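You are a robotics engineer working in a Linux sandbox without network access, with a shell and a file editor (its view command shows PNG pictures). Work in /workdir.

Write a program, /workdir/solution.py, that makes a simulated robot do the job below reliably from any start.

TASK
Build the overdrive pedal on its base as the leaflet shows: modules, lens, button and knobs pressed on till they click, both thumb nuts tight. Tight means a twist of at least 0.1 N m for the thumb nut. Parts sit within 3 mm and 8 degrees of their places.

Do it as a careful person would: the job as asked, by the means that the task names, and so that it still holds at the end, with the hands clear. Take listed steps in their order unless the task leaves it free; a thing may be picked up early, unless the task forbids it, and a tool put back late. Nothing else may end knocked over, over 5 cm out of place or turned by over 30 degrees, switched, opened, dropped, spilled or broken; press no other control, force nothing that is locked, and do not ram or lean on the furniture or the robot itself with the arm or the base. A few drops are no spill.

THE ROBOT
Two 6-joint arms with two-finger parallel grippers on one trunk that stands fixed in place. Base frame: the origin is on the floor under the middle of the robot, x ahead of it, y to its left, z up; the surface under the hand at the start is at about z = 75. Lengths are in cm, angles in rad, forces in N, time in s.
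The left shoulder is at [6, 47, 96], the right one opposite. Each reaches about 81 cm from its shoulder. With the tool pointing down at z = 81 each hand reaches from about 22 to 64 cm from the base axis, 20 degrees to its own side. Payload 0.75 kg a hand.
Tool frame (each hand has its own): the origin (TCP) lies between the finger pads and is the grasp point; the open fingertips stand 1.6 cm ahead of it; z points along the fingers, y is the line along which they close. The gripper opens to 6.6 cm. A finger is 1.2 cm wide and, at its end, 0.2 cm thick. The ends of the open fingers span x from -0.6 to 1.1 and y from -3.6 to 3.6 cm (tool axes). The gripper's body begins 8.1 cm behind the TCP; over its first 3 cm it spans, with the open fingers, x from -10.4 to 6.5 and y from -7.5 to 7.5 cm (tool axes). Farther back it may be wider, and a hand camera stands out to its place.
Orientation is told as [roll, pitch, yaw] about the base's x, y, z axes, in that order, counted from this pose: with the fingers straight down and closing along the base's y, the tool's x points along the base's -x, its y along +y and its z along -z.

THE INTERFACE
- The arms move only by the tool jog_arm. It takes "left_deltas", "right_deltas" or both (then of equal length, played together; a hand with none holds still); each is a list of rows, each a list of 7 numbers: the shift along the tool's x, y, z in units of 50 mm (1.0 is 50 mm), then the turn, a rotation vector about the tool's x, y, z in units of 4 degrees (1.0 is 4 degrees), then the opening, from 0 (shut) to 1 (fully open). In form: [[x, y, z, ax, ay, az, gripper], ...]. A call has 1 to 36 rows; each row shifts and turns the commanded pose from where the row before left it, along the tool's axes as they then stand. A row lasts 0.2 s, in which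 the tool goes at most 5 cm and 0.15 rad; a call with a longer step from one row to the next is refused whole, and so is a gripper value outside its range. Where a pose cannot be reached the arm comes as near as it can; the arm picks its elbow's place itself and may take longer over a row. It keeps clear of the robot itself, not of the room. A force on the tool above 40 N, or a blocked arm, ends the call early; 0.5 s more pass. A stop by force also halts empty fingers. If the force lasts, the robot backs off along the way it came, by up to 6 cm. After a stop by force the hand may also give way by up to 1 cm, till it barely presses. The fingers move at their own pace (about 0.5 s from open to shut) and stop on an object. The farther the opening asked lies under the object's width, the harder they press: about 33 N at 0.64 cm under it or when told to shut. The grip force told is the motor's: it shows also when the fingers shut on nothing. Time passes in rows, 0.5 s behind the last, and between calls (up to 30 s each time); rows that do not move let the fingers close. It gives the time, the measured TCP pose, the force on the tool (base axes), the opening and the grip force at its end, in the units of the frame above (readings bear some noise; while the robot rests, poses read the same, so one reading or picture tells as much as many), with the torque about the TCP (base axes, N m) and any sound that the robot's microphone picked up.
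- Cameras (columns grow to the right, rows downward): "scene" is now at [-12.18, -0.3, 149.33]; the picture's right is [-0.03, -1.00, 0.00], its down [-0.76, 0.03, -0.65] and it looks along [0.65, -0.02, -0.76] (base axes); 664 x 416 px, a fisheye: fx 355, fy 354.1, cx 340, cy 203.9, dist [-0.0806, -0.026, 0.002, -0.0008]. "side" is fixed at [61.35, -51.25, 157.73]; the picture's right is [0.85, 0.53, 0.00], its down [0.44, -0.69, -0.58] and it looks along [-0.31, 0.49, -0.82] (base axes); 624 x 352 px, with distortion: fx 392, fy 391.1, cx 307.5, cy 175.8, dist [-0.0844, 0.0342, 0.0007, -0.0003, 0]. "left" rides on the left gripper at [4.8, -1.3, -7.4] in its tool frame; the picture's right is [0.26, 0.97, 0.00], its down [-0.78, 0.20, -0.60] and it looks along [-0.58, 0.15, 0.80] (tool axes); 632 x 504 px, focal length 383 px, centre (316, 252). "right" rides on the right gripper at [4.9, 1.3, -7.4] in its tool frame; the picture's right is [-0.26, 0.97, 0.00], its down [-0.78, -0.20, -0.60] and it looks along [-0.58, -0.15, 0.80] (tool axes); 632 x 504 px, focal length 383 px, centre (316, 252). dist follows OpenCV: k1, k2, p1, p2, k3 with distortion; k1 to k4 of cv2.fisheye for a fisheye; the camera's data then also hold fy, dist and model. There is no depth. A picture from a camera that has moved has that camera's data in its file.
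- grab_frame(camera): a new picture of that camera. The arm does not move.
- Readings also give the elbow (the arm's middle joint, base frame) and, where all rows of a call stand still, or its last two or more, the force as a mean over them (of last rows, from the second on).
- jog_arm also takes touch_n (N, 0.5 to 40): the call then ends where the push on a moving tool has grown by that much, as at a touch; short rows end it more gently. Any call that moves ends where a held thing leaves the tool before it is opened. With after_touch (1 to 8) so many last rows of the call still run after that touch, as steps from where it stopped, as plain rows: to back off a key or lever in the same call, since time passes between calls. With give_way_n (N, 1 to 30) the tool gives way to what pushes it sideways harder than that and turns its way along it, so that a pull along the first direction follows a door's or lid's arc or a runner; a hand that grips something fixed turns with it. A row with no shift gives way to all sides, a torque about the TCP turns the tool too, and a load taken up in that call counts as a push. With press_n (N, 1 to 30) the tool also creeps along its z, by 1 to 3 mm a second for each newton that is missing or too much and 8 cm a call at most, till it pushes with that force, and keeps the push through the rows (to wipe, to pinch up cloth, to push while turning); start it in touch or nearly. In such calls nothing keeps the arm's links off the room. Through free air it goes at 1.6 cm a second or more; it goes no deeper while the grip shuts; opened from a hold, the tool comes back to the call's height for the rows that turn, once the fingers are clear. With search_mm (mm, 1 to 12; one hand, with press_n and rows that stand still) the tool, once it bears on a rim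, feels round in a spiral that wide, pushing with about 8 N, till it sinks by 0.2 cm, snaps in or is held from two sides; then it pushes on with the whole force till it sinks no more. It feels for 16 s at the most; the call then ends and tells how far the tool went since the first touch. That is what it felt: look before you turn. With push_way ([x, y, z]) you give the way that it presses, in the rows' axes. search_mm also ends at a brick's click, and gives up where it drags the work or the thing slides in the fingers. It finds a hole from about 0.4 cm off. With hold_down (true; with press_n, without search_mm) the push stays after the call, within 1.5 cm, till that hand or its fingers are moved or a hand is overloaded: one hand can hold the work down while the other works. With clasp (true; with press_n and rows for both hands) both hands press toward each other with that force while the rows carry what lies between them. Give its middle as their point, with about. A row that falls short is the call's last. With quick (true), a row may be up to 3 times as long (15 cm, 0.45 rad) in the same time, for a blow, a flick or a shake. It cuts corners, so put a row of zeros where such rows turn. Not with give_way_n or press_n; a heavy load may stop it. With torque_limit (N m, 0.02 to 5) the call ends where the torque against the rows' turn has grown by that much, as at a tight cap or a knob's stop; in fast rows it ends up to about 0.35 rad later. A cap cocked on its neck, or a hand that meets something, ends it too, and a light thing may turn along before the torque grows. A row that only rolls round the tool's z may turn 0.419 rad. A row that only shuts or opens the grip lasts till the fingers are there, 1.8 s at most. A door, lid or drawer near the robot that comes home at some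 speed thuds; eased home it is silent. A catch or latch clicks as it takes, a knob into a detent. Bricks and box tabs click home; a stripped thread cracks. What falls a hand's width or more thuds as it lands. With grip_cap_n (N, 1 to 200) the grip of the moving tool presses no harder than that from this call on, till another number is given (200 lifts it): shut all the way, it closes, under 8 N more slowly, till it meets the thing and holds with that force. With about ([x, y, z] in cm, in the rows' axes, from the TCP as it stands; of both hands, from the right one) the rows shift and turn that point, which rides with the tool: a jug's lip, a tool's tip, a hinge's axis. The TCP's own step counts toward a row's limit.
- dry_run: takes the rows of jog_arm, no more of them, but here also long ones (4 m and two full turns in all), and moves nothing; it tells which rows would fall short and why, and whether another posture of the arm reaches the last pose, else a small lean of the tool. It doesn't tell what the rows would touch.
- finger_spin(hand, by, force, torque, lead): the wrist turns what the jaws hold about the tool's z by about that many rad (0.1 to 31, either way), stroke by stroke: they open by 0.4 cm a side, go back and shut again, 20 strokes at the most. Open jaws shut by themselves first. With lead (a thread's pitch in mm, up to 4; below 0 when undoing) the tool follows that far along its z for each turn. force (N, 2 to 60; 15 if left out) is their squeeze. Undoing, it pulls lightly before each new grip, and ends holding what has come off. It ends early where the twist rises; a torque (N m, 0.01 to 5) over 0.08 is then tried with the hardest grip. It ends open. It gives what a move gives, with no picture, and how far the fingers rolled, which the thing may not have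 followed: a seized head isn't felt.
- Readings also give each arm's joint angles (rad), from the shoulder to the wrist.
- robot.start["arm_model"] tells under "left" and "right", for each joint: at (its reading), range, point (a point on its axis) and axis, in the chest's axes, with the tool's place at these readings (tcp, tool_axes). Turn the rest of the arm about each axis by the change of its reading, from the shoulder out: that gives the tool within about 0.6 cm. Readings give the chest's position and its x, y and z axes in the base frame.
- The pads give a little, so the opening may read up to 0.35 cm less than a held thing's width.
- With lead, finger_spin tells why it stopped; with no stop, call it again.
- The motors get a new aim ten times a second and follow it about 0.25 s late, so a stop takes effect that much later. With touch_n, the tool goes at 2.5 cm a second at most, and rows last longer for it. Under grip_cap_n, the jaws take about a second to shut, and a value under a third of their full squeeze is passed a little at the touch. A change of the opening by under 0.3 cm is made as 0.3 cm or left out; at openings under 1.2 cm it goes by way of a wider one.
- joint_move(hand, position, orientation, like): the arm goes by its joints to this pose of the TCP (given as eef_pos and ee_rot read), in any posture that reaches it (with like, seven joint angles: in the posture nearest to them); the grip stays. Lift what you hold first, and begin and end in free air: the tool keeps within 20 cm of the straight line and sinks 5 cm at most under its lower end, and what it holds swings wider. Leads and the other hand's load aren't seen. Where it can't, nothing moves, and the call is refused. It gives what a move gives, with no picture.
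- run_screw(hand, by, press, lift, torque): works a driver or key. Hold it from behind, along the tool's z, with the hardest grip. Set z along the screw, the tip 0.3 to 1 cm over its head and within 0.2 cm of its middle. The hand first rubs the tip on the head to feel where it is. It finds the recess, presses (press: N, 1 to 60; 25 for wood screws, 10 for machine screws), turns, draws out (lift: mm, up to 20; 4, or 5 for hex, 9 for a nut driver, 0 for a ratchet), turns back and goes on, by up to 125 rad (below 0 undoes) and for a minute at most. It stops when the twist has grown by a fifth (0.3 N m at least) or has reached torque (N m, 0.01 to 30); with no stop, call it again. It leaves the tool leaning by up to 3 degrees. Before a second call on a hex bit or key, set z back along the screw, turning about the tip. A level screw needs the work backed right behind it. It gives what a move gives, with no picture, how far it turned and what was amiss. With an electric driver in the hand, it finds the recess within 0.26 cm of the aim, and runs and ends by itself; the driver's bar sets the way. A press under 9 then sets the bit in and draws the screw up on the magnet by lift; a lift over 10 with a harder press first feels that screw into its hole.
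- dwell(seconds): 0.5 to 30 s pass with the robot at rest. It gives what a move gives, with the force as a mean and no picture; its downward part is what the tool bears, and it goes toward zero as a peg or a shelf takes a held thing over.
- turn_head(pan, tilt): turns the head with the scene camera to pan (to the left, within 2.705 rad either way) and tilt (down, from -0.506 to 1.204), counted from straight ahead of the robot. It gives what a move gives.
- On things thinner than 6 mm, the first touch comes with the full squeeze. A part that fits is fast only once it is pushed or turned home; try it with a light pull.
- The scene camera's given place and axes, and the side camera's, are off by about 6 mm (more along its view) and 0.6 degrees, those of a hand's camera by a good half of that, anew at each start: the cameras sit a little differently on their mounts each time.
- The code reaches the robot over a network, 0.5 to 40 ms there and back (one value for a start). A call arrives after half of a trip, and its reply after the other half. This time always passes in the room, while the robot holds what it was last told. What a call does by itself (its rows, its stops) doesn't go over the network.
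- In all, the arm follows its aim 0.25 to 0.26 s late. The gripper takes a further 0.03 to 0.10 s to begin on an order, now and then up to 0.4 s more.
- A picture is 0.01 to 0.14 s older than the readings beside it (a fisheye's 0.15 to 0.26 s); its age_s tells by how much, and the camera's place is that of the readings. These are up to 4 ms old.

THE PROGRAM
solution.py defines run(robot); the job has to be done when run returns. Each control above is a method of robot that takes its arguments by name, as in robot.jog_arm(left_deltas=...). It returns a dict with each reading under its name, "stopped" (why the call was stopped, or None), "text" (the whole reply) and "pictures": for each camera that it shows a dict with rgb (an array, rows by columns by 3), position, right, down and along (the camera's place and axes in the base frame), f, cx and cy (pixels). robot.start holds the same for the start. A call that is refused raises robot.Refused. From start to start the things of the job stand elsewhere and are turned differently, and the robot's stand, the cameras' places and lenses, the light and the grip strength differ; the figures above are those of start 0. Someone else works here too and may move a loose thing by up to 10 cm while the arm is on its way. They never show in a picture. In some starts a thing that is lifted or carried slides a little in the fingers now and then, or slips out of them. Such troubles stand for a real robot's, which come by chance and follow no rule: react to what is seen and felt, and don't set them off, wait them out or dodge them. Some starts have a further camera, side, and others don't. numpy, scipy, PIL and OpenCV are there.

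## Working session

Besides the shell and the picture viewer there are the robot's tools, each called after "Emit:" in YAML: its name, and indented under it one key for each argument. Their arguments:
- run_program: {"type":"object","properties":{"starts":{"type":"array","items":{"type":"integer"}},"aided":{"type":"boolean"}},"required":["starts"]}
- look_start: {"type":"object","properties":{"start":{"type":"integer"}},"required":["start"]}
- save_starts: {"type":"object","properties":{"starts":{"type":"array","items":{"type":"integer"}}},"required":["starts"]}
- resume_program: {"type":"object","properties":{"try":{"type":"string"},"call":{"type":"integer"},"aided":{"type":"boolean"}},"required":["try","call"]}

Start 0 reads:
clock: 0.0
left_eef_pos: [34.17, 9.11, 104.17]
left_ee_rot: [0.018, 0.012, -0.004]
left_wrist_force: [-0.4, 0.1, 0.1]
left_ft_torque: [0.0, -0.01, -0.02]
left_grip_width: 6.59
left_grasp_force: 0.1
left_joint angles: [0.932, 0.426, 0.0, 1.035, 0.0, 1.703, 0.927]
left_elbow: [16.59, 32.7, 120.9]
right_eef_pos: [36.54, -20.27, 103.85]
right_ee_rot: [-0.014, 0.016, 0.002]
right_wrist_force: [0.1, -0.2, -0.4]
right_ft_torque: [0.02, 0.01, -0.01]
right_grip_width: 6.59
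right_grasp_force: 0.0
right_joint angles: [0.719, 0.173, 0.0, 1.421, 0.0, 1.569, 0.716]
right_elbow: [14.31, -39.7, 124.5]
chest position: [0.02, -0.0, 95.99]
chest axes: [[1.0, -0.0004, 0.0], [0.0004, 1.0, 0.0], [0.0, 0.0, 1.0]]
head pan, tilt: [-0.035, 0.867]
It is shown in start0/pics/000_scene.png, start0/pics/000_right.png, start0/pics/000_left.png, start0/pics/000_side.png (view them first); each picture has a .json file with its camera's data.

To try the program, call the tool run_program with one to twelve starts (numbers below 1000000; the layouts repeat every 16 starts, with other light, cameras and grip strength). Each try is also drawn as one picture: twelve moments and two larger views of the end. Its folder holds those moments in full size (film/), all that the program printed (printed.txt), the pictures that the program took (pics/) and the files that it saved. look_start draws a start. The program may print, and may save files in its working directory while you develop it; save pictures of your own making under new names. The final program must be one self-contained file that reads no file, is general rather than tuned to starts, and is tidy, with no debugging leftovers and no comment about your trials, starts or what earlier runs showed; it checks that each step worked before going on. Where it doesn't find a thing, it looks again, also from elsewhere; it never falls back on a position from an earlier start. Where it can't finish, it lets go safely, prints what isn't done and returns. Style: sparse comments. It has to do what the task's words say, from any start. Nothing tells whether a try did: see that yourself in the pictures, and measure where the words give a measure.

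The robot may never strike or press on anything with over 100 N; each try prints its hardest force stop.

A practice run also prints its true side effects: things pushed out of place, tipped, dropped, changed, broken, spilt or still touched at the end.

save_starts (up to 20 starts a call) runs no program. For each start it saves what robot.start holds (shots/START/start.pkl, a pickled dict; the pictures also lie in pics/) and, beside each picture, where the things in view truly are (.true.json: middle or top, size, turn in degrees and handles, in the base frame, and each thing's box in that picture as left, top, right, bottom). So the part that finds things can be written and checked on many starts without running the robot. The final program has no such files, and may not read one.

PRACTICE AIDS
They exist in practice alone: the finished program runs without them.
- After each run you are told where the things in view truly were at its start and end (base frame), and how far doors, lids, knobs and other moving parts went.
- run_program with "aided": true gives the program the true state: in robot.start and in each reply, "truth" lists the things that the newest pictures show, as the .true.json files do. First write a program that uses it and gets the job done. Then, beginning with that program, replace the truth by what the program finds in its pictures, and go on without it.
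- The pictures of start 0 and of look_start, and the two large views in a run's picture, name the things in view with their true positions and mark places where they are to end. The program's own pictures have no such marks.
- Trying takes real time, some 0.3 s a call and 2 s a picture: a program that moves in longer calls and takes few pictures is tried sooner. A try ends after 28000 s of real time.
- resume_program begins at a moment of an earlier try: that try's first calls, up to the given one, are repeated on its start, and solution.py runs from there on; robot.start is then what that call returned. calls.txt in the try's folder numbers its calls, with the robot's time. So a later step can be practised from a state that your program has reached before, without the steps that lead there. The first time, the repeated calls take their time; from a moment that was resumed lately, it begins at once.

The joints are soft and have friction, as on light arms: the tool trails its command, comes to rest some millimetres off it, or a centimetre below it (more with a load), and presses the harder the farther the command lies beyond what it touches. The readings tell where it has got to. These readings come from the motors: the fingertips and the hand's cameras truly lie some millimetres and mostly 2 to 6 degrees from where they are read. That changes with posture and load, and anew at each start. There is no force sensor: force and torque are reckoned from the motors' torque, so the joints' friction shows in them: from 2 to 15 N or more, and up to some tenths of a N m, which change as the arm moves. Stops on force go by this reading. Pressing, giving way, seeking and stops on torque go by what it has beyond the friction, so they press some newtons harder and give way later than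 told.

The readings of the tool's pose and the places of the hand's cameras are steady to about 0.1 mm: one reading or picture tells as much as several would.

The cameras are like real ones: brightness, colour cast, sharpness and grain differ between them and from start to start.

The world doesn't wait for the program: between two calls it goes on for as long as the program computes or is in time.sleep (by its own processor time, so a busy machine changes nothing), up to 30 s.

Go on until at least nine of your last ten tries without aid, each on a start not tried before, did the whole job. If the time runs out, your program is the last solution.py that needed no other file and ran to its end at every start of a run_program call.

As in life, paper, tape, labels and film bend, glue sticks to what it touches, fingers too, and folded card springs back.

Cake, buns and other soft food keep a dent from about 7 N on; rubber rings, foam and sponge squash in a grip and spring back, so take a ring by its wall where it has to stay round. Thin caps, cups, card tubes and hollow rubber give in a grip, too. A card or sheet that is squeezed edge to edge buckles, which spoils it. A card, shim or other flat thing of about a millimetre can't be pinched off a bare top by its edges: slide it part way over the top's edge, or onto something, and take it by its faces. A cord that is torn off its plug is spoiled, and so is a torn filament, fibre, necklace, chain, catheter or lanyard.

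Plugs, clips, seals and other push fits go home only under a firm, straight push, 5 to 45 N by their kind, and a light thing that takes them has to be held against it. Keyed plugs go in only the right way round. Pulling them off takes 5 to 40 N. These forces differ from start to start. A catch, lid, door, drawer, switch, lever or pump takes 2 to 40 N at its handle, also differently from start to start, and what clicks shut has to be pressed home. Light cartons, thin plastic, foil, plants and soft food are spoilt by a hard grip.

```bash
cd /workdir; ls -laR . | head -60; nproc; free -g; python3 -c "import cv2, scipy, numpy; print(cv2.__version__, scipy.__version__, numpy.__version__)"; pip list 2>/dev/null | head -80
```

```text
.:
total 16
drwxr-xr-x  4 agent agent 4096 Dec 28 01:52 .
drwxr-xr-x 22 root  root  4096 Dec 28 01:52 ..
drwxr-xr-x  2 agent agent 4096 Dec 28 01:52 pics
drwxr-xr-x  3 agent agent 4096 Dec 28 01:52 start0

./pics:
total 8
drwxr-xr-x 2 agent agent 4096 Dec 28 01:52 .
drwxr-xr-x 4 agent agent 4096 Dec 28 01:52 ..

./start0:
total 12
drwxr-xr-x 3 agent agent 4096 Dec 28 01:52 .
drwxr-xr-x 4 agent agent 4096 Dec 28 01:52 ..
drwxr-xr-x 2 agent agent 4096 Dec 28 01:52 pics

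./start0/pics:
total 1464
drwxr-xr-x 2 agent agent   4096 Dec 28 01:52 .
drwxr-xr-x 3 agent agent   4096 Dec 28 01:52 ..
-rw-r--r-- 1 agent agent    192 Jan  1  1970 000_left.json
-rw-r--r-- 1 agent agent 415629 Jan  1  1970 000_left.png
-rw-r--r-- 1 agent agent    196 Jan  1  1970 000_right.json
-rw-r--r-- 1 agent agent 385858 Jan  1  1970 000_right.png
-rw-r--r-- 1 agent agent    273 Jan  1  1970 000_scene.json
-rw-r--r-- 1 agent agent 339317 Jan  1  1970 000_scene.png
-rw-r--r-- 1 agent agent    275 Jan  1  1970 000_side.json
-rw-r--r-- 1 agent agent 323907 Jan  1  1970 000_side.png
2
               total        used        free      shared  buff/cache   available
Mem:               3           0           3           0           0           3
Swap:              0           0           0
4.12.0 1.16.1 2.3.5
```

View /workdir/start0/pics/000_scene.png

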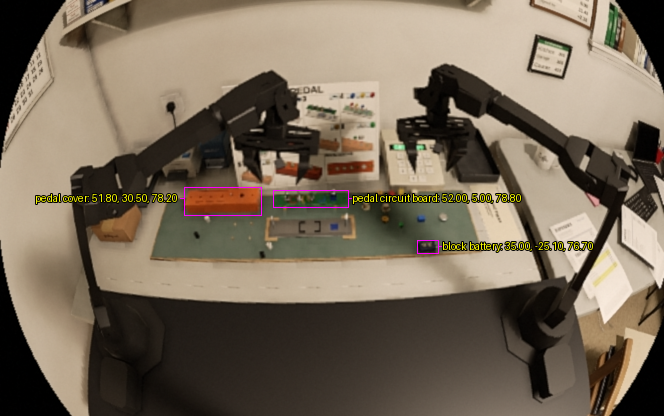

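View /workdir/start0/pics/000_right.png

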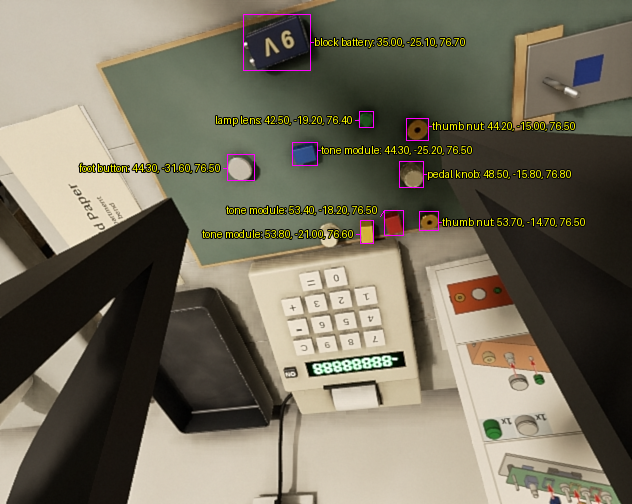

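View /workdir/start0/pics/000_left.png

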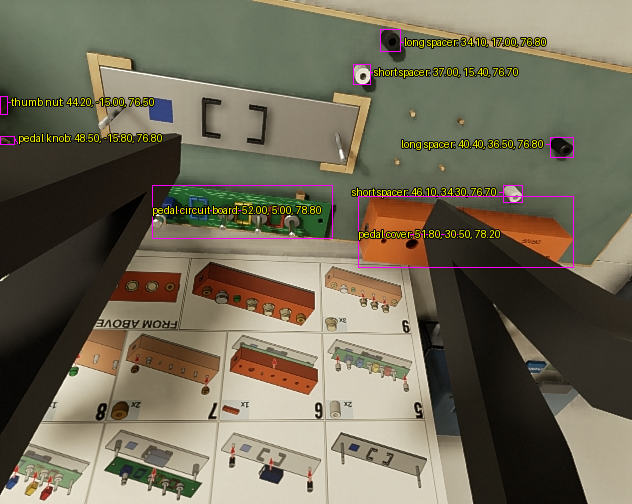

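View /workdir/start0/pics/000_side.png

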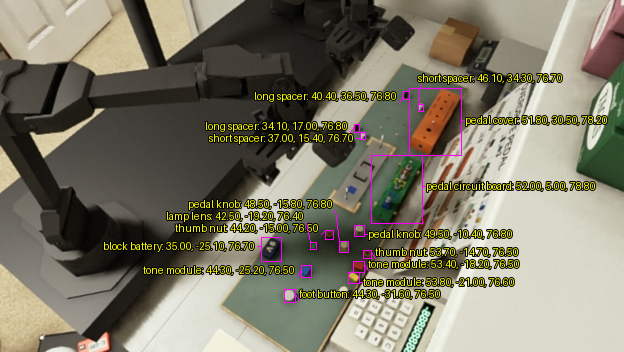

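Emit:
save_starts:
  starts: [0,1,2,3,4,5,6,7,8,9,10,11,12,13,14,15]

```text
shots/0: start.pkl, pics/000_scene.true.json, pics/000_right.true.json, pics/000_left.true.json, pics/000_side.true.json
shots/1: start.pkl, pics/000_scene.true.json, pics/000_right.true.json, pics/000_left.true.json, pics/000_side.true.json
shots/2: start.pkl, pics/000_scene.true.json, pics/000_right.true.json, pics/000_left.true.json, pics/000_side.true.json
shots/3: start.pkl, pics/000_scene.true.json, pics/000_right.true.json, pics/000_left.true.json, pics/000_side.true.json
shots/4: start.pkl, pics/000_scene.true.json, pics/000_right.true.json, pics/000_left.true.json, pics/000_side.true.json
shots/5: start.pkl, pics/000_scene.true.json, pics/000_right.true.json, pics/000_left.true.json, pics/000_side.true.json
shots/6: start.pkl, pics/000_scene.true.json, pics/000_right.true.json, pics/000_left.true.json, pics/000_side.true.json
shots/7: start.pkl, pics/000_scene.true.json, pics/000_right.true.json, pics/000_left.true.json, pics/000_side.true.json
shots/8: start.pkl, pics/000_scene.true.json, pics/000_right.true.json, pics/000_left.true.json, pics/000_side.true.json
shots/9: start.pkl, pics/000_scene.true.json, pics/000_right.true.json, pics/000_left.true.json, pics/000_side.true.json
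shots/10: start.pkl, pics/000_scene.true.json, pics/000_right.true.json, pics/000_left.true.json, pics/000_side.true.json
shots/11: start.pkl, pics/000_scene.true.json, pics/000_right.true.json, pics/000_left.true.json, pics/000_side.true.json
shots/12: start.pkl, pics/000_scene.true.json, pics/000_right.true.json, pics/000_left.true.json, pics/000_side.true.json
shots/13: start.pkl, pics/000_scene.true.json, pics/000_right.true.json, pics/000_left.true.json, pics/000_side.true.json
shots/14: start.pkl, pics/000_scene.true.json, pics/000_right.true.json, pics/000_left.true.json, pics/000_side.true.json
shots/15: start.pkl, pics/000_scene.true.json, pics/000_right.true.json, pics/000_left.true.json, pics/000_side.true.json
```

```bash
cd /workdir; cat start0/pics/*.json; ls -R shots | head -40; cat shots/0/pics/*left.true.json; which gcc g++ cc; python3 -V; python3 -c "import matplotlib" ; python3 -c "import torch"; python3 -c "import numba"; python3 -c "import sklearn"; python3 -c "import mujoco"
```

```text
{"position": [29.49, 7.7, 111.62], "right": [-0.2511, 0.9678, 0.02], "down": [0.7849, 0.1916, 0.5893], "along": [0.5664, 0.1636, -0.8077], "f": 383.0, "cx": 316.0, "cy": 252.0, "age_s": 0.136}{"position": [31.8, -18.94, 111.28], "right": [0.2539, 0.967, -0.0188], "down": [0.7858, -0.1949, 0.587], "along": [0.5641, -0.1638, -0.8093], "f": 383.0, "cx": 316.0, "cy": 252.0, "age_s": 0.127}{"position": [-12.18, -0.3, 149.33], "right": [-0.0349, -0.9994, 0.0], "down": [-0.7617, 0.0266, -0.6473], "along": [0.6469, -0.0226, -0.7622], "f": 355.0, "cx": 340.0, "cy": 203.9, "fy": 354.1, "dist": [-0.0806, -0.026, 0.002, -0.0008], "model": "fisheye", "age_s": 0.227}{"position": [61.35, -51.25, 157.73], "right": [0.8458, 0.5335, 0.0], "down": [0.4354, -0.6902, -0.5779], "along":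 [-0.3083, 0.4888, -0.8161], "f": 392.0, "cx": 307.5, "cy": 175.8, "fy": 391.1, "dist": [-0.0844, 0.0342, 0.0007, -0.0003, 0], "model": "radial", "age_s": 0.134}shots:
0
1
10
11
12
13
14
15
2
3
4
5
6
7
8
9

shots/0:
pics
start.pkl

shots/0/pics:
000_left.json
000_left.png
000_left.true.json
000_right.json
000_right.png
000_right.true.json
000_scene.json
000_scene.png
000_scene.true.json
000_side.json
000_side.png
000_side.true.json

shots/1:
pics
start.pkl

{"time_s": 0.0, "things": [{"name": "block battery", "centre": [35.0, -25.1, 76.7], "size": [4.8, 2.6, 1.7], "yaw": -85.0, "tilt": 0, "foot_top_z": [75.9, 77.6]}, {"name": "long spacer", "centre": [34.1, 17.0, 76.8], "size": [1.2, 1.2, 1.9], "yaw": 104.0, "tilt": 0, "foot_top_z": [75.9, 77.8], "box": [380, 29, 400, 51]}, {"name": "long spacer", "centre": [40.4, 36.5, 76.8], "size": [1.2, 1.2, 1.9], "yaw": 125.0, "tilt": 0, "foot_top_z": [75.9, 77.8], "box": [550, 137, 573, 157]}, {"name": "pedal circuit board", "centre": [52.0, 5.0, 78.8], "size": [20.6, 4.6, 3.8], "yaw": -90.0, "tilt": 0, "foot_top_z": [76.9, 80.7], "box": [152, 185, 332, 238]}, {"name": "short spacer", "centre": [37.0, 15.4, 76.7], "size": [1.2, 1.2, 1.6], "yaw": -59.0, "tilt": 0, "foot_top_z": [75.9, 77.5], "box": [353, 64, 370, 84]}, {"name": "short spacer", "centre": [46.1, 34.3, 76.7], "size": [1.2, 1.2, 1.6], "yaw": -54.0, "tilt": 0, "foot_top_z": [75.9, 77.5], "box": [503, 185, 522, 202]}, {"name": "pedal cover", "centre": [51.8, 30.5, 78.2], "size": [22.0, 5.8, 4.5], "yaw": -90.0, "tilt": 0, "foot_top_z": [75.9, 80.4], "box": [358, 196, 573, 267]}, {"name": "tone module", "centre": [53.4, -18.2, 76.5], "size": [1.2, 2.0, 1.4], "yaw": 93.0, "tilt": 90, "foot_top_z": [75.9, 77.1]}, {"name": "tone module", "centre": [53.8, -21.0, 76.6], "size":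 [1.2, 2.0, 1.4], "yaw": -96.0, "tilt": 0, "foot_top_z": [75.9, 77.3]}, {"name": "tone module", "centre": [44.3, -25.2, 76.5], "size": [1.2, 2.0, 1.4], "yaw": 1.0, "tilt": 90, "foot_top_z": [75.9, 77.1]}, {"name": "thumb nut", "centre": [44.2, -15.0, 76.5], "size": [1.7, 1.6, 1.3], "yaw": -47.0, "tilt": 0, "foot_top_z": [75.9, 77.2], "box": [0, 96, 7, 114]}, {"name": "thumb nut", "centre": [53.7, -14.7, 76.5], "size": [1.7, 1.6, 1.3], "yaw": 18.0, "tilt": 0, "foot_top_z": [75.9, 77.2]}, {"name": "lamp lens", "centre": [42.5, -19.2, 76.4], "size": [1.2, 1.2, 1.1], "yaw": -23.0, "tilt": 0, "foot_top_z": [75.9, 77.0]}, {"name": "foot button", "centre": [44.3, -31.6, 76.5], "size": [2.3, 2.3, 1.2], "yaw": 173.0, "tilt": 0, "foot_top_z": [75.9, 77.1]}, {"name": "pedal knob", "centre": [49.5, -10.4, 76.8], "size": [2.2, 2.1, 1.8], "yaw": 159.0, "tilt": 0, "foot_top_z": [75.9, 77.7]}, {"name": "pedal knob", "centre": [48.5, -15.8, 76.8], "size": [2.2, 2.1, 1.8], "yaw": 88.0, "tilt": 0, "foot_top_z": [75.9, 77.7], "box": [0, 136, 14, 144]}]}Python 3.13.15which: no gcc in (/usr/local/sbin:/usr/local/bin:/usr/sbin:/usr/bin:/sbin:/bin)
which: no g++ in (/usr/local/sbin:/usr/local/bin:/usr/sbin:/usr/bin:/sbin:/bin)
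which: no cc in (/usr/local/sbin:/usr/local/bin:/usr/sbin:/usr/bin:/sbin:/bin)
Traceback (most recent call last):
  File "<string>", line 1, in <module>
    import matplotlib
ModuleNotFoundError: No module named 'matplotlib'
Traceback (most recent call last):
  File "<string>", line 1, in <module>
    import torch
ModuleNotFoundError: No module named 'torch'
Traceback (most recent call last):
  File "<string>", line 1, in <module>
    import numba
ModuleNotFoundError: No module named 'numba'
Traceback (most recent call last):
  File "<string>", line 1, in <module>
    import sklearn
ModuleNotFoundError: No module named 'sklearn'
```

```bash
cd /workdir; cat > /workdir/t1.py <<'E'
import pickle, json, glob
s=pickle.load(open('shots/0/start.pkl','rb'))
for k,v in s.items():
    if k=='pictures':
        for c,p in v.items(): print(c,{a:(b if a!='rgb' else b.shape) for a,b in p.items()})
    else: print(k,':',v)
for i in range(16):
    th={}
    for f in glob.glob(f'shots/{i}/pics/*.true.json'):
        for t in json.load(open(f))['things']:
            th[(t['name'],tuple(t['centre']))]=t
    print('---',i,len(th))
    if i<4:
      for k in sorted(th): 
        t=th[k]; print(t['name'],t['centre'],t['size'],t['yaw'],t['tilt'],t['foot_top_z'], {a:b for a,b in t.items() if a not in('name','centre','size','yaw','tilt','foot_top_z','box')})
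E
python3 t1.py
```

```text
stopped : None
text : clock: 0.0
left_eef_pos: [34.17, 9.11, 104.17]
left_ee_rot: [0.018, 0.012, -0.004]
left_wrist_force: [-0.4, 0.1, 0.1]
left_ft_torque: [0.0, -0.01, -0.02]
left_grip_width: 6.59
left_grasp_force: 0.1
left_joint angles: [0.932, 0.426, 0.0, 1.035, 0.0, 1.703, 0.927]
left_elbow: [16.59, 32.7, 120.9]
right_eef_pos: [36.54, -20.27, 103.85]
right_ee_rot: [-0.014, 0.016, 0.002]
right_wrist_force: [0.1, -0.2, -0.4]
right_ft_torque: [0.02, 0.01, -0.01]
right_grip_width: 6.59
right_grasp_force: 0.0
right_joint angles: [0.719, 0.173, 0.0, 1.421, 0.0, 1.569, 0.716]
right_elbow: [14.31, -39.7, 124.5]
chest position: [0.02, -0.0, 95.99]
chest axes: [[1.0, -0.0004, 0.0], [0.0004, 1.0, 0.0], [0.0, 0.0, 1.0]]
head pan, tilt: [-0.035, 0.867]
clock : 0.0
left_eef_pos : [34.17, 9.11, 104.17]
left_ee_rot : [0.018, 0.012, -0.004]
left_wrist_force : [-0.4, 0.1, 0.1]
left_ft_torque : [0.0, -0.01, -0.02]
left_grip_width : 6.59
left_grasp_force : 0.1
left_joint angles : [0.932, 0.426, 0.0, 1.035, 0.0, 1.703, 0.927]
left_elbow : [16.59, 32.7, 120.9]
right_eef_pos : [36.54, -20.27, 103.85]
right_ee_rot : [-0.014, 0.016, 0.002]
right_wrist_force : [0.1, -0.2, -0.4]
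right_ft_torque : [0.02, 0.01, -0.01]
right_grip_width : 6.59
right_grasp_force : 0.0
right_joint angles : [0.719, 0.173, 0.0, 1.421, 0.0, 1.569, 0.716]
right_elbow : [14.31, -39.7, 124.5]
chest position : [0.02, -0.0, 95.99]
chest axes : [[1.0, -0.0004, 0.0], [0.0004, 1.0, 0.0], [0.0, 0.0, 1.0]]
head pan, tilt : [-0.035, 0.867]
scene {'position': array([-12.18,  -0.3 , 149.33]), 'right': array([-0.0349, -0.9994,  0.    ]), 'down': array([-0.7617,  0.0266, -0.6473]), 'along': array([ 0.6469, -0.0226, -0.7622]), 'f': 355.0, 'cx': 340.0, 'cy': 203.9, 'fy': 354.1, 'dist': array([-0.0806, -0.026 ,  0.002 , -0.0008]), 'model': 'fisheye', 'age_s': 0.227, 'rgb': (416, 664, 3)}
right {'position': array([ 31.8 , -18.94, 111.28]), 'right': array([ 0.2539,  0.967 , -0.0188]), 'down': array([ 0.7858, -0.1949,  0.587 ]), 'along': array([ 0.5641, -0.1638, -0.8093]), 'f': 383.0, 'cx': 316.0, 'cy': 252.0, 'age_s': 0.127, 'rgb': (504, 632, 3)}
left {'position': array([ 29.49,   7.7 , 111.62]), 'right': array([-0.2511,  0.9678,  0.02  ]), 'down': array([0.7849, 0.1916, 0.5893]), 'along': array([ 0.5664,  0.1636, -0.8077]), 'f': 383.0, 'cx': 316.0, 'cy': 252.0, 'age_s': 0.136, 'rgb': (504, 632, 3)}
side {'position': array([ 61.35, -51.25, 157.73]), 'right': array([0.8458, 0.5335, 0.    ]), 'down': array([ 0.4354, -0.6902, -0.5779]), 'along': array([-0.3083,  0.4888, -0.8161]), 'f': 392.0, 'cx': 307.5, 'cy': 175.8, 'fy': 391.1, 'dist': array([-0.0844,  0.0342,  0.0007, -0.0003,  0.    ]), 'model': 'radial', 'age_s': 0.134, 'rgb': (352, 624, 3)}
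arm_model : {'left': {'at': [0.93148, 0.42638, 0.0, 1.03463, 0.00035, 1.70309, 0.92694], 'range': [[-3.05433, 3.05433], [-1.81514, 1.22173], [0.0, 0.0], [0.03491, 3.10669], [-3.05433, 3.05433], [-1.8326, 2.19911], [-3.05433, 3.05433]], 'point': [[6.0, 47.0, -4.81], [6.0, 47.0, 0.0], [6.0, 47.0, 0.0], [16.64, 32.69, 24.85], [28.5, 16.74, 27.04], [34.43, 8.76, 28.14], [34.28, 8.95, 17.67]], 'axis': [[0.0, 0.0, -1.0], [0.8025, 0.5966, 0.0], [0.0, 0.0, 0.0], [0.8025, 0.5966, 0.0], [-0.593, 0.7977, -0.1096], [0.8026, 0.5966, -0.0003], [0.0136, -0.0178, 0.9997]], 'slides': [False, False, False, False, False, False, False], 'tcp': [34.16, 9.12, 8.17], 'tool_axes': [[-0.9999, 0.0037, 0.0129], [0.004, 0.9998, 0.0178], [-0.0128, 0.0178, -0.9998]]}, 'right': {'at': [0.71925, 0.17314, 0.0, 1.42087, 0.0, 1.56905, 0.71541], 'range': [[-3.05433, 3.05433], [-1.81514, 1.22173], [0.0, 0.0], [0.03491, 3.10669], [-3.05433, 3.05433], [-1.8326, 2.19911], [-3.05433, 3.05433]], 'point': [[6.0, -47.0, -4.8], [6.0, -47.0, 0.0], [6.0, -47.0, 0.0], [14.3, -39.73, 28.53], [29.34, -26.56, 28.06], [36.86, -19.97, 27.83], [36.69, -20.12, 17.36]], 'axis': [[0.0, 0.0, 1.0], [-0.6588, 0.7523, 0.0], [0.0, 0.0, 0.0], [-0.6588, 0.7523, 0.0], [0.7521, 0.6587, -0.0231], [-0.6588, 0.7523, 0.0], [-0.016, -0.0141, -0.9998]], 'slides': [False, False, False, False, False, False, False], 'tcp': [36.55, -20.25, 7.86], 'tool_axes': [[-0.9999, -0.003, 0.0152], [-0.0032, 0.9999, -0.014], [-0.0152, -0.0141, -0.9998]]}}
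--- 0 16
block battery [35.0, -25.1, 76.7] [4.8, 2.6, 1.7] -85.0 0 [75.9, 77.6] {}
foot button [44.3, -31.6, 76.5] [2.3, 2.3, 1.2] 173.0 0 [75.9, 77.1] {}
lamp lens [42.5, -19.2, 76.4] [1.2, 1.2, 1.1] -23.0 0 [75.9, 77.0] {}
long spacer [34.1, 17.0, 76.8] [1.2, 1.2, 1.9] 104.0 0 [75.9, 77.8] {}
long spacer [40.4, 36.5, 76.8] [1.2, 1.2, 1.9] 125.0 0 [75.9, 77.8] {}
pedal circuit board [52.0, 5.0, 78.8] [20.6, 4.6, 3.8] -90.0 0 [76.9, 80.7] {}
pedal cover [51.8, 30.5, 78.2] [22.0, 5.8, 4.5] -90.0 0 [75.9, 80.4] {}
pedal knob [48.5, -15.8, 76.8] [2.2, 2.1, 1.8] 88.0 0 [75.9, 77.7] {}
pedal knob [49.5, -10.4, 76.8] [2.2, 2.1, 1.8] 159.0 0 [75.9, 77.7] {}
short spacer [37.0, 15.4, 76.7] [1.2, 1.2, 1.6] -59.0 0 [75.9, 77.5] {}
short spacer [46.1, 34.3, 76.7] [1.2, 1.2, 1.6] -54.0 0 [75.9, 77.5] {}
thumb nut [44.2, -15.0, 76.5] [1.7, 1.6, 1.3] -47.0 0 [75.9, 77.2] {}
thumb nut [53.7, -14.7, 76.5] [1.7, 1.6, 1.3] 18.0 0 [75.9, 77.2] {}
tone module [44.3, -25.2, 76.5] [1.2, 2.0, 1.4] 1.0 90 [75.9, 77.1] {}
tone module [53.4, -18.2, 76.5] [1.2, 2.0, 1.4] 93.0 90 [75.9, 77.1] {}
tone module [53.8, -21.0, 76.6] [1.2, 2.0, 1.4] -96.0 0 [75.9, 77.3] {}
--- 1 16
block battery [34.5, -15.7, 76.7] [4.8, 2.6, 1.7] -109.0 0 [75.9, 77.6] {}
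foot button [44.1, -35.2, 76.5] [2.3, 2.3, 1.2] -169.0 0 [75.9, 77.1] {}
lamp lens [53.8, -31.0, 76.4] [1.2, 1.2, 1.1] -90.0 0 [75.9, 77.0] {}
long spacer [36.1, 5.0, 76.8] [1.2, 1.2, 1.9] 135.0 0 [75.9, 77.8] {}
pedal circuit board [52.0, 0.0, 78.8] [20.6, 4.6, 3.8] -90.0 0 [76.9, 80.7] {}
pedal cover [51.8, 25.5, 78.2] [22.0, 5.8, 4.5] -90.0 0 [75.9, 80.4] {}
pedal knob [47.7, -26.8, 76.8] [2.2, 2.1, 1.8] -90.0 0 [75.9, 77.7] {}
pedal knob [52.9, -25.6, 76.8] [2.2, 2.1, 1.8] 111.0 0 [75.9, 77.7] {}
pedal knob [53.8, -17.4, 76.8] [2.2, 2.1, 1.8] -93.0 0 [75.9, 77.7] {}
short spacer [32.0, 15.6, 75.8] [1.2, 1.2, 1.6] 136.0 0 [75.0, 76.6] {}
short spacer [46.5, 14.1, 76.7] [1.2, 1.2, 1.6] -64.0 0 [75.9, 77.5] {}
thumb nut [42.7, -26.0, 76.5] [1.7, 1.6, 1.3] 17.0 0 [75.9, 77.2] {}
thumb nut [48.8, -12.7, 76.5] [1.7, 1.6, 1.3] 79.0 0 [75.9, 77.2] {}
tone module [45.0, -30.2, 76.5] [1.2, 2.0, 1.4] 65.0 90 [75.9, 77.1] {}
tone module [51.1, -21.0, 76.5] [1.2, 2.0, 1.4] 54.0 90 [75.9, 77.1] {}
tone module [53.0, -12.6, 76.5] [1.2, 2.0, 1.4] 72.0 90 [75.9, 77.1] {}
--- 2 16
block battery [42.6, -28.4, 76.7] [4.8, 2.6, 1.7] -29.0 0 [75.9, 77.6] {}
foot button [48.8, -36.4, 76.5] [2.3, 2.3, 1.2] 146.0 0 [75.9, 77.1] {}
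lamp lens [57.0, -22.6, 76.4] [1.2, 1.2, 1.1] 149.0 0 [75.9, 77.0] {}
long spacer [33.9, 18.5, 75.9] [1.2, 1.2, 1.9] 102.0 0 [75.0, 76.9] {}
long spacer [56.0, 20.2, 76.8] [1.2, 1.2, 1.9] 2.0 0 [75.9, 77.8] {}
pedal circuit board [57.0, 0.0, 78.8] [20.6, 4.6, 3.8] -90.0 0 [76.9, 80.7] {}
pedal cover [47.4, 32.6, 78.2] [22.0, 5.8, 4.5] 23.0 0 [75.9, 80.4] {}
pedal knob [52.8, -13.7, 76.8] [2.2, 2.1, 1.8] -5.0 0 [75.9, 77.7] {}
pedal knob [58.1, -25.8, 76.8] [2.2, 2.1, 1.8] -179.0 0 [75.9, 77.7] {}
short spacer [41.4, 16.1, 76.7] [1.2, 1.2, 1.6] -50.0 0 [75.9, 77.5] {}
short spacer [52.6, 20.7, 76.7] [1.2, 1.2, 1.6] -135.0 0 [75.9, 77.5] {}
thumb nut [47.4, -16.0, 76.5] [1.7, 1.6, 1.3] -90.0 0 [75.9, 77.2] {}
thumb nut [51.9, -23.1, 76.5] [1.7, 1.6, 1.3] -42.0 0 [75.9, 77.2] {}
tone module [47.9, -29.6, 76.5] [1.2, 2.0, 1.4] -26.0 90 [75.9, 77.1] {}
tone module [53.4, -19.4, 76.5] [1.2, 2.0, 1.4] -99.0 90 [75.9, 77.1] {}
tone module [57.3, -16.4, 76.5] [1.2, 2.0, 1.4] -157.0 90 [75.9, 77.1] {}
--- 3 16
block battery [39.9, -28.9, 76.7] [4.8, 2.6, 1.7] 50.0 0 [75.9, 77.6] {}
foot button [50.3, -38.4, 76.5] [2.3, 2.3, 1.2] 47.0 0 [75.9, 77.1] {}
lamp lens [53.8, -31.0, 76.4] [1.2, 1.2, 1.1] -90.0 0 [75.9, 77.0] {}
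long spacer [36.1, 26.8, 76.8] [1.2, 1.2, 1.9] 136.0 0 [75.9, 77.8] {}
long spacer [50.8, 18.3, 76.8] [1.2, 1.2, 1.9] -155.0 0 [75.9, 77.8] {}
pedal circuit board [52.0, 0.0, 78.8] [20.6, 4.6, 3.8] -90.0 0 [76.9, 80.7] {}
pedal cover [46.3, 33.8, 78.2] [22.0, 5.8, 4.5] -86.0 0 [75.9, 80.4] {}
pedal knob [47.7, -21.4, 76.8] [2.2, 2.1, 1.8] -90.0 0 [75.9, 77.7] {}
pedal knob [47.7, -16.0, 76.8] [2.2, 2.1, 1.8] -90.0 0 [75.9, 77.7] {}
short spacer [31.4, 8.8, 75.8] [1.2, 1.2, 1.6] -115.0 0 [75.0, 76.6] {}
short spacer [53.4, 33.4, 76.7] [1.2, 1.2, 1.6] -9.0 0 [75.9, 77.5] {}
thumb nut [42.4, -21.0, 76.5] [1.7, 1.6, 1.3] -90.0 0 [75.9, 77.2] {}
thumb nut [43.1, -17.2, 76.5] [1.7, 1.6, 1.3] -170.0 0 [75.9, 77.2] {}
tone module [53.2, -12.8, 76.5] [1.2, 2.0, 1.4] -155.0 90 [75.9, 77.1] {}
tone module [53.8, -26.0, 76.6] [1.2, 2.0, 1.4] -96.0 0 [75.9, 77.3] {}
tone module [53.8, -16.0, 76.6] [1.2, 2.0, 1.4] -87.0 0 [75.9, 77.3] {}
--- 4 16
--- 5 16
--- 6 16
--- 7 16
--- 8 16
--- 9 16
--- 10 16
--- 11 16
--- 12 16
--- 13 16
--- 14 16
--- 15 16
```

```bash
cd /workdir; python3 -c "
import cv2,numpy as np
ims=[cv2.imread(f'shots/{i}/pics/000_scene.png') for i in range(16)]
print([i.shape for i in ims])
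ims=[cv2.resize(i[60:300,120:560],None,fx=1.15,fy=1.15,interpolation=cv2.INTER_CUBIC) for i in ims]
cv2.imwrite('pics/m_scene.png',np.vstack([np.hstack(ims[r*4:r*4+4]) for r in range(4)]))
"
```

```text
[(416, 664, 3), (416, 664, 3), (416, 664, 3), (416, 664, 3), (416, 664, 3), (416, 664, 3), (416, 664, 3), (416, 664, 3), (416, 664, 3), (416, 664, 3), (416, 664, 3), (416, 664, 3), (416, 664, 3), (416, 664, 3), (416, 664, 3), (416, 664, 3)]
```

View /workdir/pics/m_scene.png

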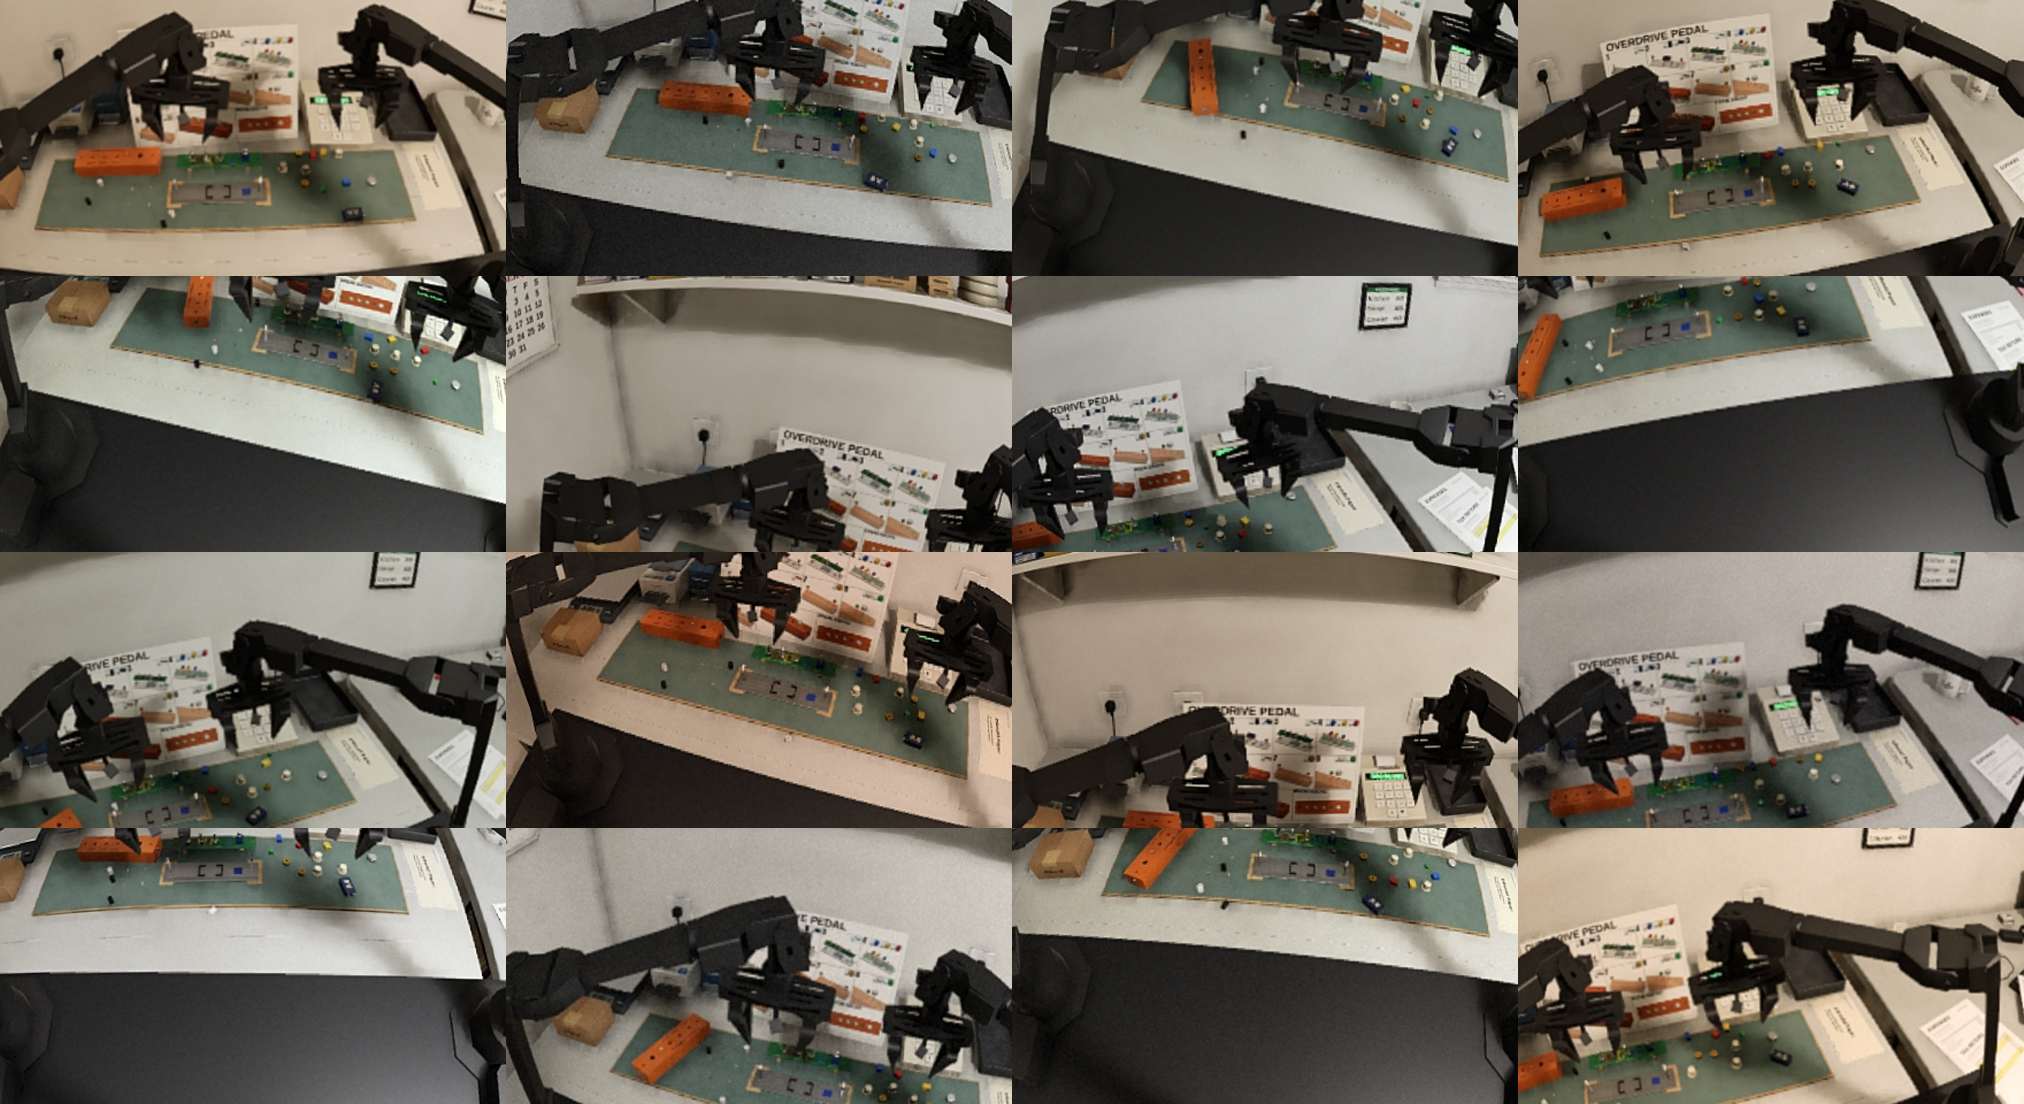

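```bash
cd /workdir; cat > /workdir/t1.py <<'E'
import pickle, json, glob
for i in range(16):
    th={}
    for f in glob.glob(f'shots/{i}/pics/*.true.json'):
        for t in json.load(open(f))['things']:
            th[(t['name'],tuple(t['centre']))]=t
    s=pickle.load(open(f'shots/{i}/start.pkl','rb'))
    print('---',i,len(th), s['left_eef_pos'], s['right_eef_pos'], s['chest position'], s['chest axes'][0], s['head pan, tilt'], list(s['pictures']), s['pictures']['left']['f'], s['pictures']['right']['f'])
    print('; '.join(f"{t['name'].split()[-1] if 'spacer' not in t['name'] else t['name'][0]+'sp'} {t['centre'][0]},{t['centre'][1]}" + (f" z{t['centre'][2]}" if t['foot_top_z'][0]<75.5 else '')+ (f" y{t['yaw']:.0f}" if t['name'].split()[-1] in('module','cover','board','battery') else '')+(f" T{t['tilt']}" if t['tilt'] else '') for k,t in sorted(th.items())))
E
python3 t1.py
```

```text
--- 0 16 [34.17, 9.11, 104.17] [36.54, -20.27, 103.85] [0.02, -0.0, 95.99] [1.0, -0.0004, 0.0] [-0.035, 0.867] ['scene', 'right', 'left', 'side'] 383.0 383.0
battery 35.0,-25.1 y-85; button 44.3,-31.6; lens 42.5,-19.2; lsp 34.1,17.0; lsp 40.4,36.5; board 52.0,5.0 y-90; cover 51.8,30.5 y-90; knob 48.5,-15.8; knob 49.5,-10.4; ssp 37.0,15.4; ssp 46.1,34.3; nut 44.2,-15.0; nut 53.7,-14.7; module 44.3,-25.2 y1 T90; module 53.4,-18.2 y93 T90; module 53.8,-21.0 y-96
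--- 1 16 [34.56, 7.26, 99.25] [35.43, -22.07, 102.12] [-0.03, 0.0, 96.0] [1.0, -0.0004, 0.0] [0.164, 0.958] ['scene', 'right', 'left', 'side'] 383.0 383.0
battery 34.5,-15.7 y-109; button 44.1,-35.2; lens 53.8,-31.0; lsp 36.1,5.0; board 52.0,0.0 y-90; cover 51.8,25.5 y-90; knob 47.7,-26.8; knob 52.9,-25.6; knob 53.8,-17.4; ssp 32.0,15.6 z75.8; ssp 46.5,14.1; nut 42.7,-26.0; nut 48.8,-12.7; module 45.0,-30.2 y65 T90; module 51.1,-21.0 y54 T90; module 53.0,-12.6 y72 T90
--- 2 16 [28.67, 3.64, 103.62] [30.7, -17.57, 108.56] [-0.0, -0.01, 96.03] [1.0, -0.0004, 0.0] [0.244, 1.045] ['scene', 'right', 'left', 'side'] 383.0 383.0
battery 42.6,-28.4 y-29; button 48.8,-36.4; lens 57.0,-22.6; lsp 33.9,18.5 z75.9; lsp 56.0,20.2; board 57.0,0.0 y-90; cover 47.4,32.6 y23; knob 52.8,-13.7; knob 58.1,-25.8; ssp 41.4,16.1; ssp 52.6,20.7; nut 47.4,-16.0; nut 51.9,-23.1; module 47.9,-29.6 y-26 T90; module 53.4,-19.4 y-99 T90; module 57.3,-16.4 y-157 T90
--- 3 16 [34.15, 8.87, 96.47] [35.85, -21.44, 104.17] [-0.01, 0.0, 95.99] [1.0, -0.0004, 0.0] [-0.195, 0.852] ['scene', 'right', 'left', 'side'] 383.0 383.0
battery 39.9,-28.9 y50; button 50.3,-38.4; lens 53.8,-31.0; lsp 36.1,26.8; lsp 50.8,18.3; board 52.0,0.0 y-90; cover 46.3,33.8 y-86; knob 47.7,-21.4; knob 47.7,-16.0; ssp 31.4,8.8 z75.8; ssp 53.4,33.4; nut 42.4,-21.0; nut 43.1,-17.2; module 53.2,-12.8 y-155 T90; module 53.8,-26.0 y-96; module 53.8,-16.0 y-87
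--- 4 16 [27.5, 8.97, 106.3] [31.39, -16.21, 103.64] [0.01, -0.01, 95.98] [1.0, 0.0, 0.0] [0.264, 1.094] ['scene', 'right', 'left', 'side'] 383.0 383.0
battery 40.8,-12.0 y-11; button 48.9,-32.6; lens 48.1,-27.0; lsp 37.3,27.6 z75.9; lsp 59.2,19.3; board 57.0,5.0 y-90; cover 58.9,34.1 y14; knob 52.7,-16.4; knob 52.7,-11.0; ssp 41.8,24.8; ssp 53.7,20.0; nut 47.4,-16.0; nut 47.4,-11.0; module 56.4,-9.3 y-8 T90; module 57.2,-24.1 y-145 T90; module 57.6,-15.1 y36 T90
--- 5 16 [33.8, 10.31, 100.55] [31.62, -15.8, 107.61] [-0.0, -0.0, 96.0] [1.0, -0.0004, 0.0] [0.288, 0.543] ['scene', 'right', 'left', 'side'] 383.0 383.0
battery 35.2,-13.8 y-59; button 44.9,-38.2; lens 49.4,-24.5; lsp 37.6,9.1; lsp 50.9,12.8; board 52.0,0.0 y-90; cover 40.9,31.7 y-21; knob 44.1,-30.9; knob 47.7,-21.4; ssp 32.3,9.5 z75.8; ssp 57.5,13.9 z75.6 T90; nut 42.4,-16.0; nut 45.7,-14.0; module 49.3,-17.2 y93 T90; module 52.9,-21.6 y136 T90; module 53.8,-26.0 y-96
--- 6 16 [32.42, 14.2, 105.1] [37.56, -18.13, 99.18] [0.01, 0.01, 96.0] [1.0, -0.0004, 0.0] [-0.307, 0.654] ['scene', 'right', 'left', 'side'] 383.0 383.0
battery 42.3,-11.9 y95; button 56.4,-31.0; lens 52.8,-7.8; lsp 38.3,-0.3; lsp 38.4,20.8; board 57.0,10.0 y-90; cover 59.4,41.9 y93; knob 47.7,-22.0; knob 53.7,-11.9; ssp 36.5,8.6 z75.6 T90; ssp 49.9,37.3; nut 47.6,-5.3; nut 54.8,-4.1; module 48.2,-15.8 y-143 T90; module 51.7,-17.4 y-61 T90; module 58.1,-4.4 y95 T90
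--- 7 16 [34.37, 23.74, 105.03] [27.64, -8.39, 108.65] [0.0, -0.01, 96.01] [1.0, -0.0004, 0.0] [-0.173, 1.201] ['scene', 'right', 'left', 'side'] 383.0 383.0
battery 37.8,-16.1 y0; button 49.2,-21.0; lens 42.9,1.1; lsp 34.6,36.6; lsp 46.0,38.8; board 52.0,15.0 y-90; cover 44.3,46.9 y164; knob 42.4,-7.7; knob 51.3,-1.8; ssp 36.1,28.7; ssp 43.2,31.8; nut 42.6,-3.2; nut 52.4,-8.8; module 42.6,-12.6 y-68 T90; module 47.4,-8.4 y114 T90; module 53.8,-6.0 y-82
--- 8 16 [28.5, 5.1, 105.36] [36.54, -20.2, 101.59] [0.0, 0.0, 96.0] [1.0, -0.0004, 0.0] [-0.325, 0.716] ['scene', 'right', 'left', 'side'] 383.0 383.0
battery 36.3,-21.5 y-62; button 42.7,-40.8; lens 53.8,-31.0; lsp 36.7,13.3; lsp 50.3,28.8; board 52.0,0.0 y-90; cover 40.2,29.4 y-64; knob 45.6,-32.4; knob 47.7,-21.4; ssp 35.0,10.4; ssp 47.8,9.9; nut 42.4,-16.0; nut 43.7,-26.6; module 46.6,-14.0 y-42 T90; module 51.1,-29.0 y7 T90; module 53.4,-13.9 y-115 T90
--- 9 16 [36.72, 19.93, 98.65] [32.76, -13.06, 99.87] [-0.01, -0.0, 96.0] [1.0, -0.0004, 0.0] [0.325, 0.967] ['scene', 'right', 'left', 'side'] 383.0 383.0
battery 38.4,-16.1 y83; button 50.8,-25.6; lens 45.4,-13.8; lsp 35.5,41.8; lsp 45.8,28.9; board 52.0,15.0 y-90; cover 53.6,45.4 y-91; knob 42.8,-2.3; knob 47.7,-1.0; ssp 30.8,10.6 z75.8; ssp 40.7,44.2; nut 42.7,-9.7; nut 49.9,-15.3; module 45.7,-17.4 y85 T90; module 53.1,-5.2 y-67 T90; module 53.8,-1.0 y-87
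--- 10 16 [28.04, 7.34, 104.33] [33.04, -25.72, 108.64] [-0.01, 0.02, 96.0] [1.0, -0.0004, 0.0] [0.035, 0.586] ['scene', 'right', 'left', 'side'] 383.0 383.0
battery 35.5,-8.9 y108; button 44.8,-41.1; lens 45.3,-20.3; lsp 36.6,1.3; lsp 46.6,15.2; board 52.0,0.0 y-90; cover 51.8,25.5 y-90; knob 47.7,-16.0; knob 53.3,-18.5; ssp 34.1,20.3; ssp 45.5,27.0; nut 44.1,-13.3; nut 50.1,-27.3; module 43.4,-25.5 y-78 T90; module 47.8,-12.7 y89 T90; module 50.3,-30.6 y-109 T90
--- 11 16 [34.21, 8.7, 100.36] [38.76, -26.93, 102.54] [0.01, -0.0, 96.01] [1.0, -0.0004, 0.0] [-0.26, 0.719] ['scene', 'right', 'left', 'side'] 383.0 383.0
battery 37.7,-22.1 y-93; button 44.4,-34.1; lens 42.4,-15.0; lsp 37.1,29.1; lsp 45.9,33.6; board 52.0,0.0 y-90; cover 51.8,25.5 y-90; knob 42.1,-19.6; knob 47.7,-16.0; ssp 25.7,-4.6 z75.8; ssp 40.6,24.5; nut 52.7,-27.7; nut 53.6,-12.9; module 52.0,-32.3 y55 T90; module 53.8,-21.0 y-82; module 53.8,-16.0 y-87
--- 12 16 [31.93, 15.18, 101.49] [26.41, -11.64, 106.46] [0.02, 0.01, 96.0] [1.0, 0.0, 0.0] [0.017, 1.136] ['scene', 'right', 'left', 'side'] 383.0 383.0
battery 43.5,-21.3 y-165; button 54.0,-29.1; lens 54.1,-4.0; lsp 39.7,32.8; lsp 46.3,34.0; board 57.0,10.0 y-90; cover 55.8,34.4 y-98; knob 49.2,-20.9; knob 52.8,-15.2; ssp 36.7,8.9 z75.6 T90; ssp 49.1,35.2; nut 47.4,-11.0; nut 50.6,-7.6; module 56.9,-17.9 y-69 T90; module 56.9,-11.1 y-137 T90; module 58.8,-6.0 y-87
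--- 13 16 [26.19, 12.36, 108.73] [33.67, -10.37, 101.52] [0.03, -0.0, 95.99] [1.0, -0.0004, 0.0] [0.298, 0.705] ['scene', 'right', 'left', 'side'] 383.0 383.0
battery 39.3,-17.5 y-77; button 47.7,-26.7; lens 53.8,-21.0; lsp 34.1,14.5; lsp 46.8,34.1; board 52.0,10.0 y-90; cover 44.0,42.6 y160; knob 45.8,-5.4; knob 47.7,-11.4; ssp 33.8,25.5; ssp 50.2,25.4; nut 44.0,-20.9; nut 44.0,-9.2; module 50.0,-20.1 y177 T90; module 52.4,-12.4 y144 T90; module 53.4,-7.6 y-100 T90
--- 14 16 [27.81, 8.02, 106.17] [35.81, -21.36, 100.21] [-0.01, -0.01, 95.98] [1.0, -0.0004, 0.0] [0.115, 1.201] ['scene', 'right', 'left', 'side'] 383.0 383.0
battery 35.5,-15.9 y49; button 52.8,-37.8; lens 50.1,-30.4; lsp 31.9,15.6 z75.6 T90; lsp 41.2,17.4; board 52.0,0.0 y-90; cover 45.7,33.0 y159; knob 49.8,-21.7; knob 53.0,-25.8; ssp 35.1,21.5; ssp 49.6,18.7; nut 42.4,-16.0; nut 48.9,-14.1; module 42.9,-21.2 y-19 T90; module 43.1,-25.7 y102 T90; module 47.0,-32.3 y-163 T90
--- 15 16 [32.2, 14.63, 101.88] [33.46, -11.08, 100.66] [0.02, 0.01, 96.0] [1.0, -0.0004, 0.0] [-0.297, 0.756] ['scene', 'right', 'left', 'side'] 383.0 383.0
battery 41.0,-20.7 y46; button 47.9,-20.9; lens 50.9,-14.1; lsp 29.1,35.1 z75.9; lsp 49.9,29.2; board 52.0,15.0 y-90; cover 50.9,44.7 y-81; knob 42.5,-10.7; knob 43.0,-0.2; ssp 37.2,17.9; ssp 41.9,38.2; nut 46.4,-6.2; nut 47.1,-2.5; module 52.6,-7.8 y-62 T90; module 53.8,-11.0 y-96; module 53.8,-1.0 y-87
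```

```bash
cd /workdir; python3 -c "
import cv2,numpy as np
ims=[cv2.imread(f'shots/{i}/pics/000_left.png') for i in (1,2,4,6,9,13)]
ims=[cv2.rotate(i,cv2.ROTATE_180) for i in ims]
cv2.imwrite('pics/m_left.png',np.vstack([np.hstack(ims[r*3:r*3+3]) for r in range(2)]))
"
```

```text
(no output)
```

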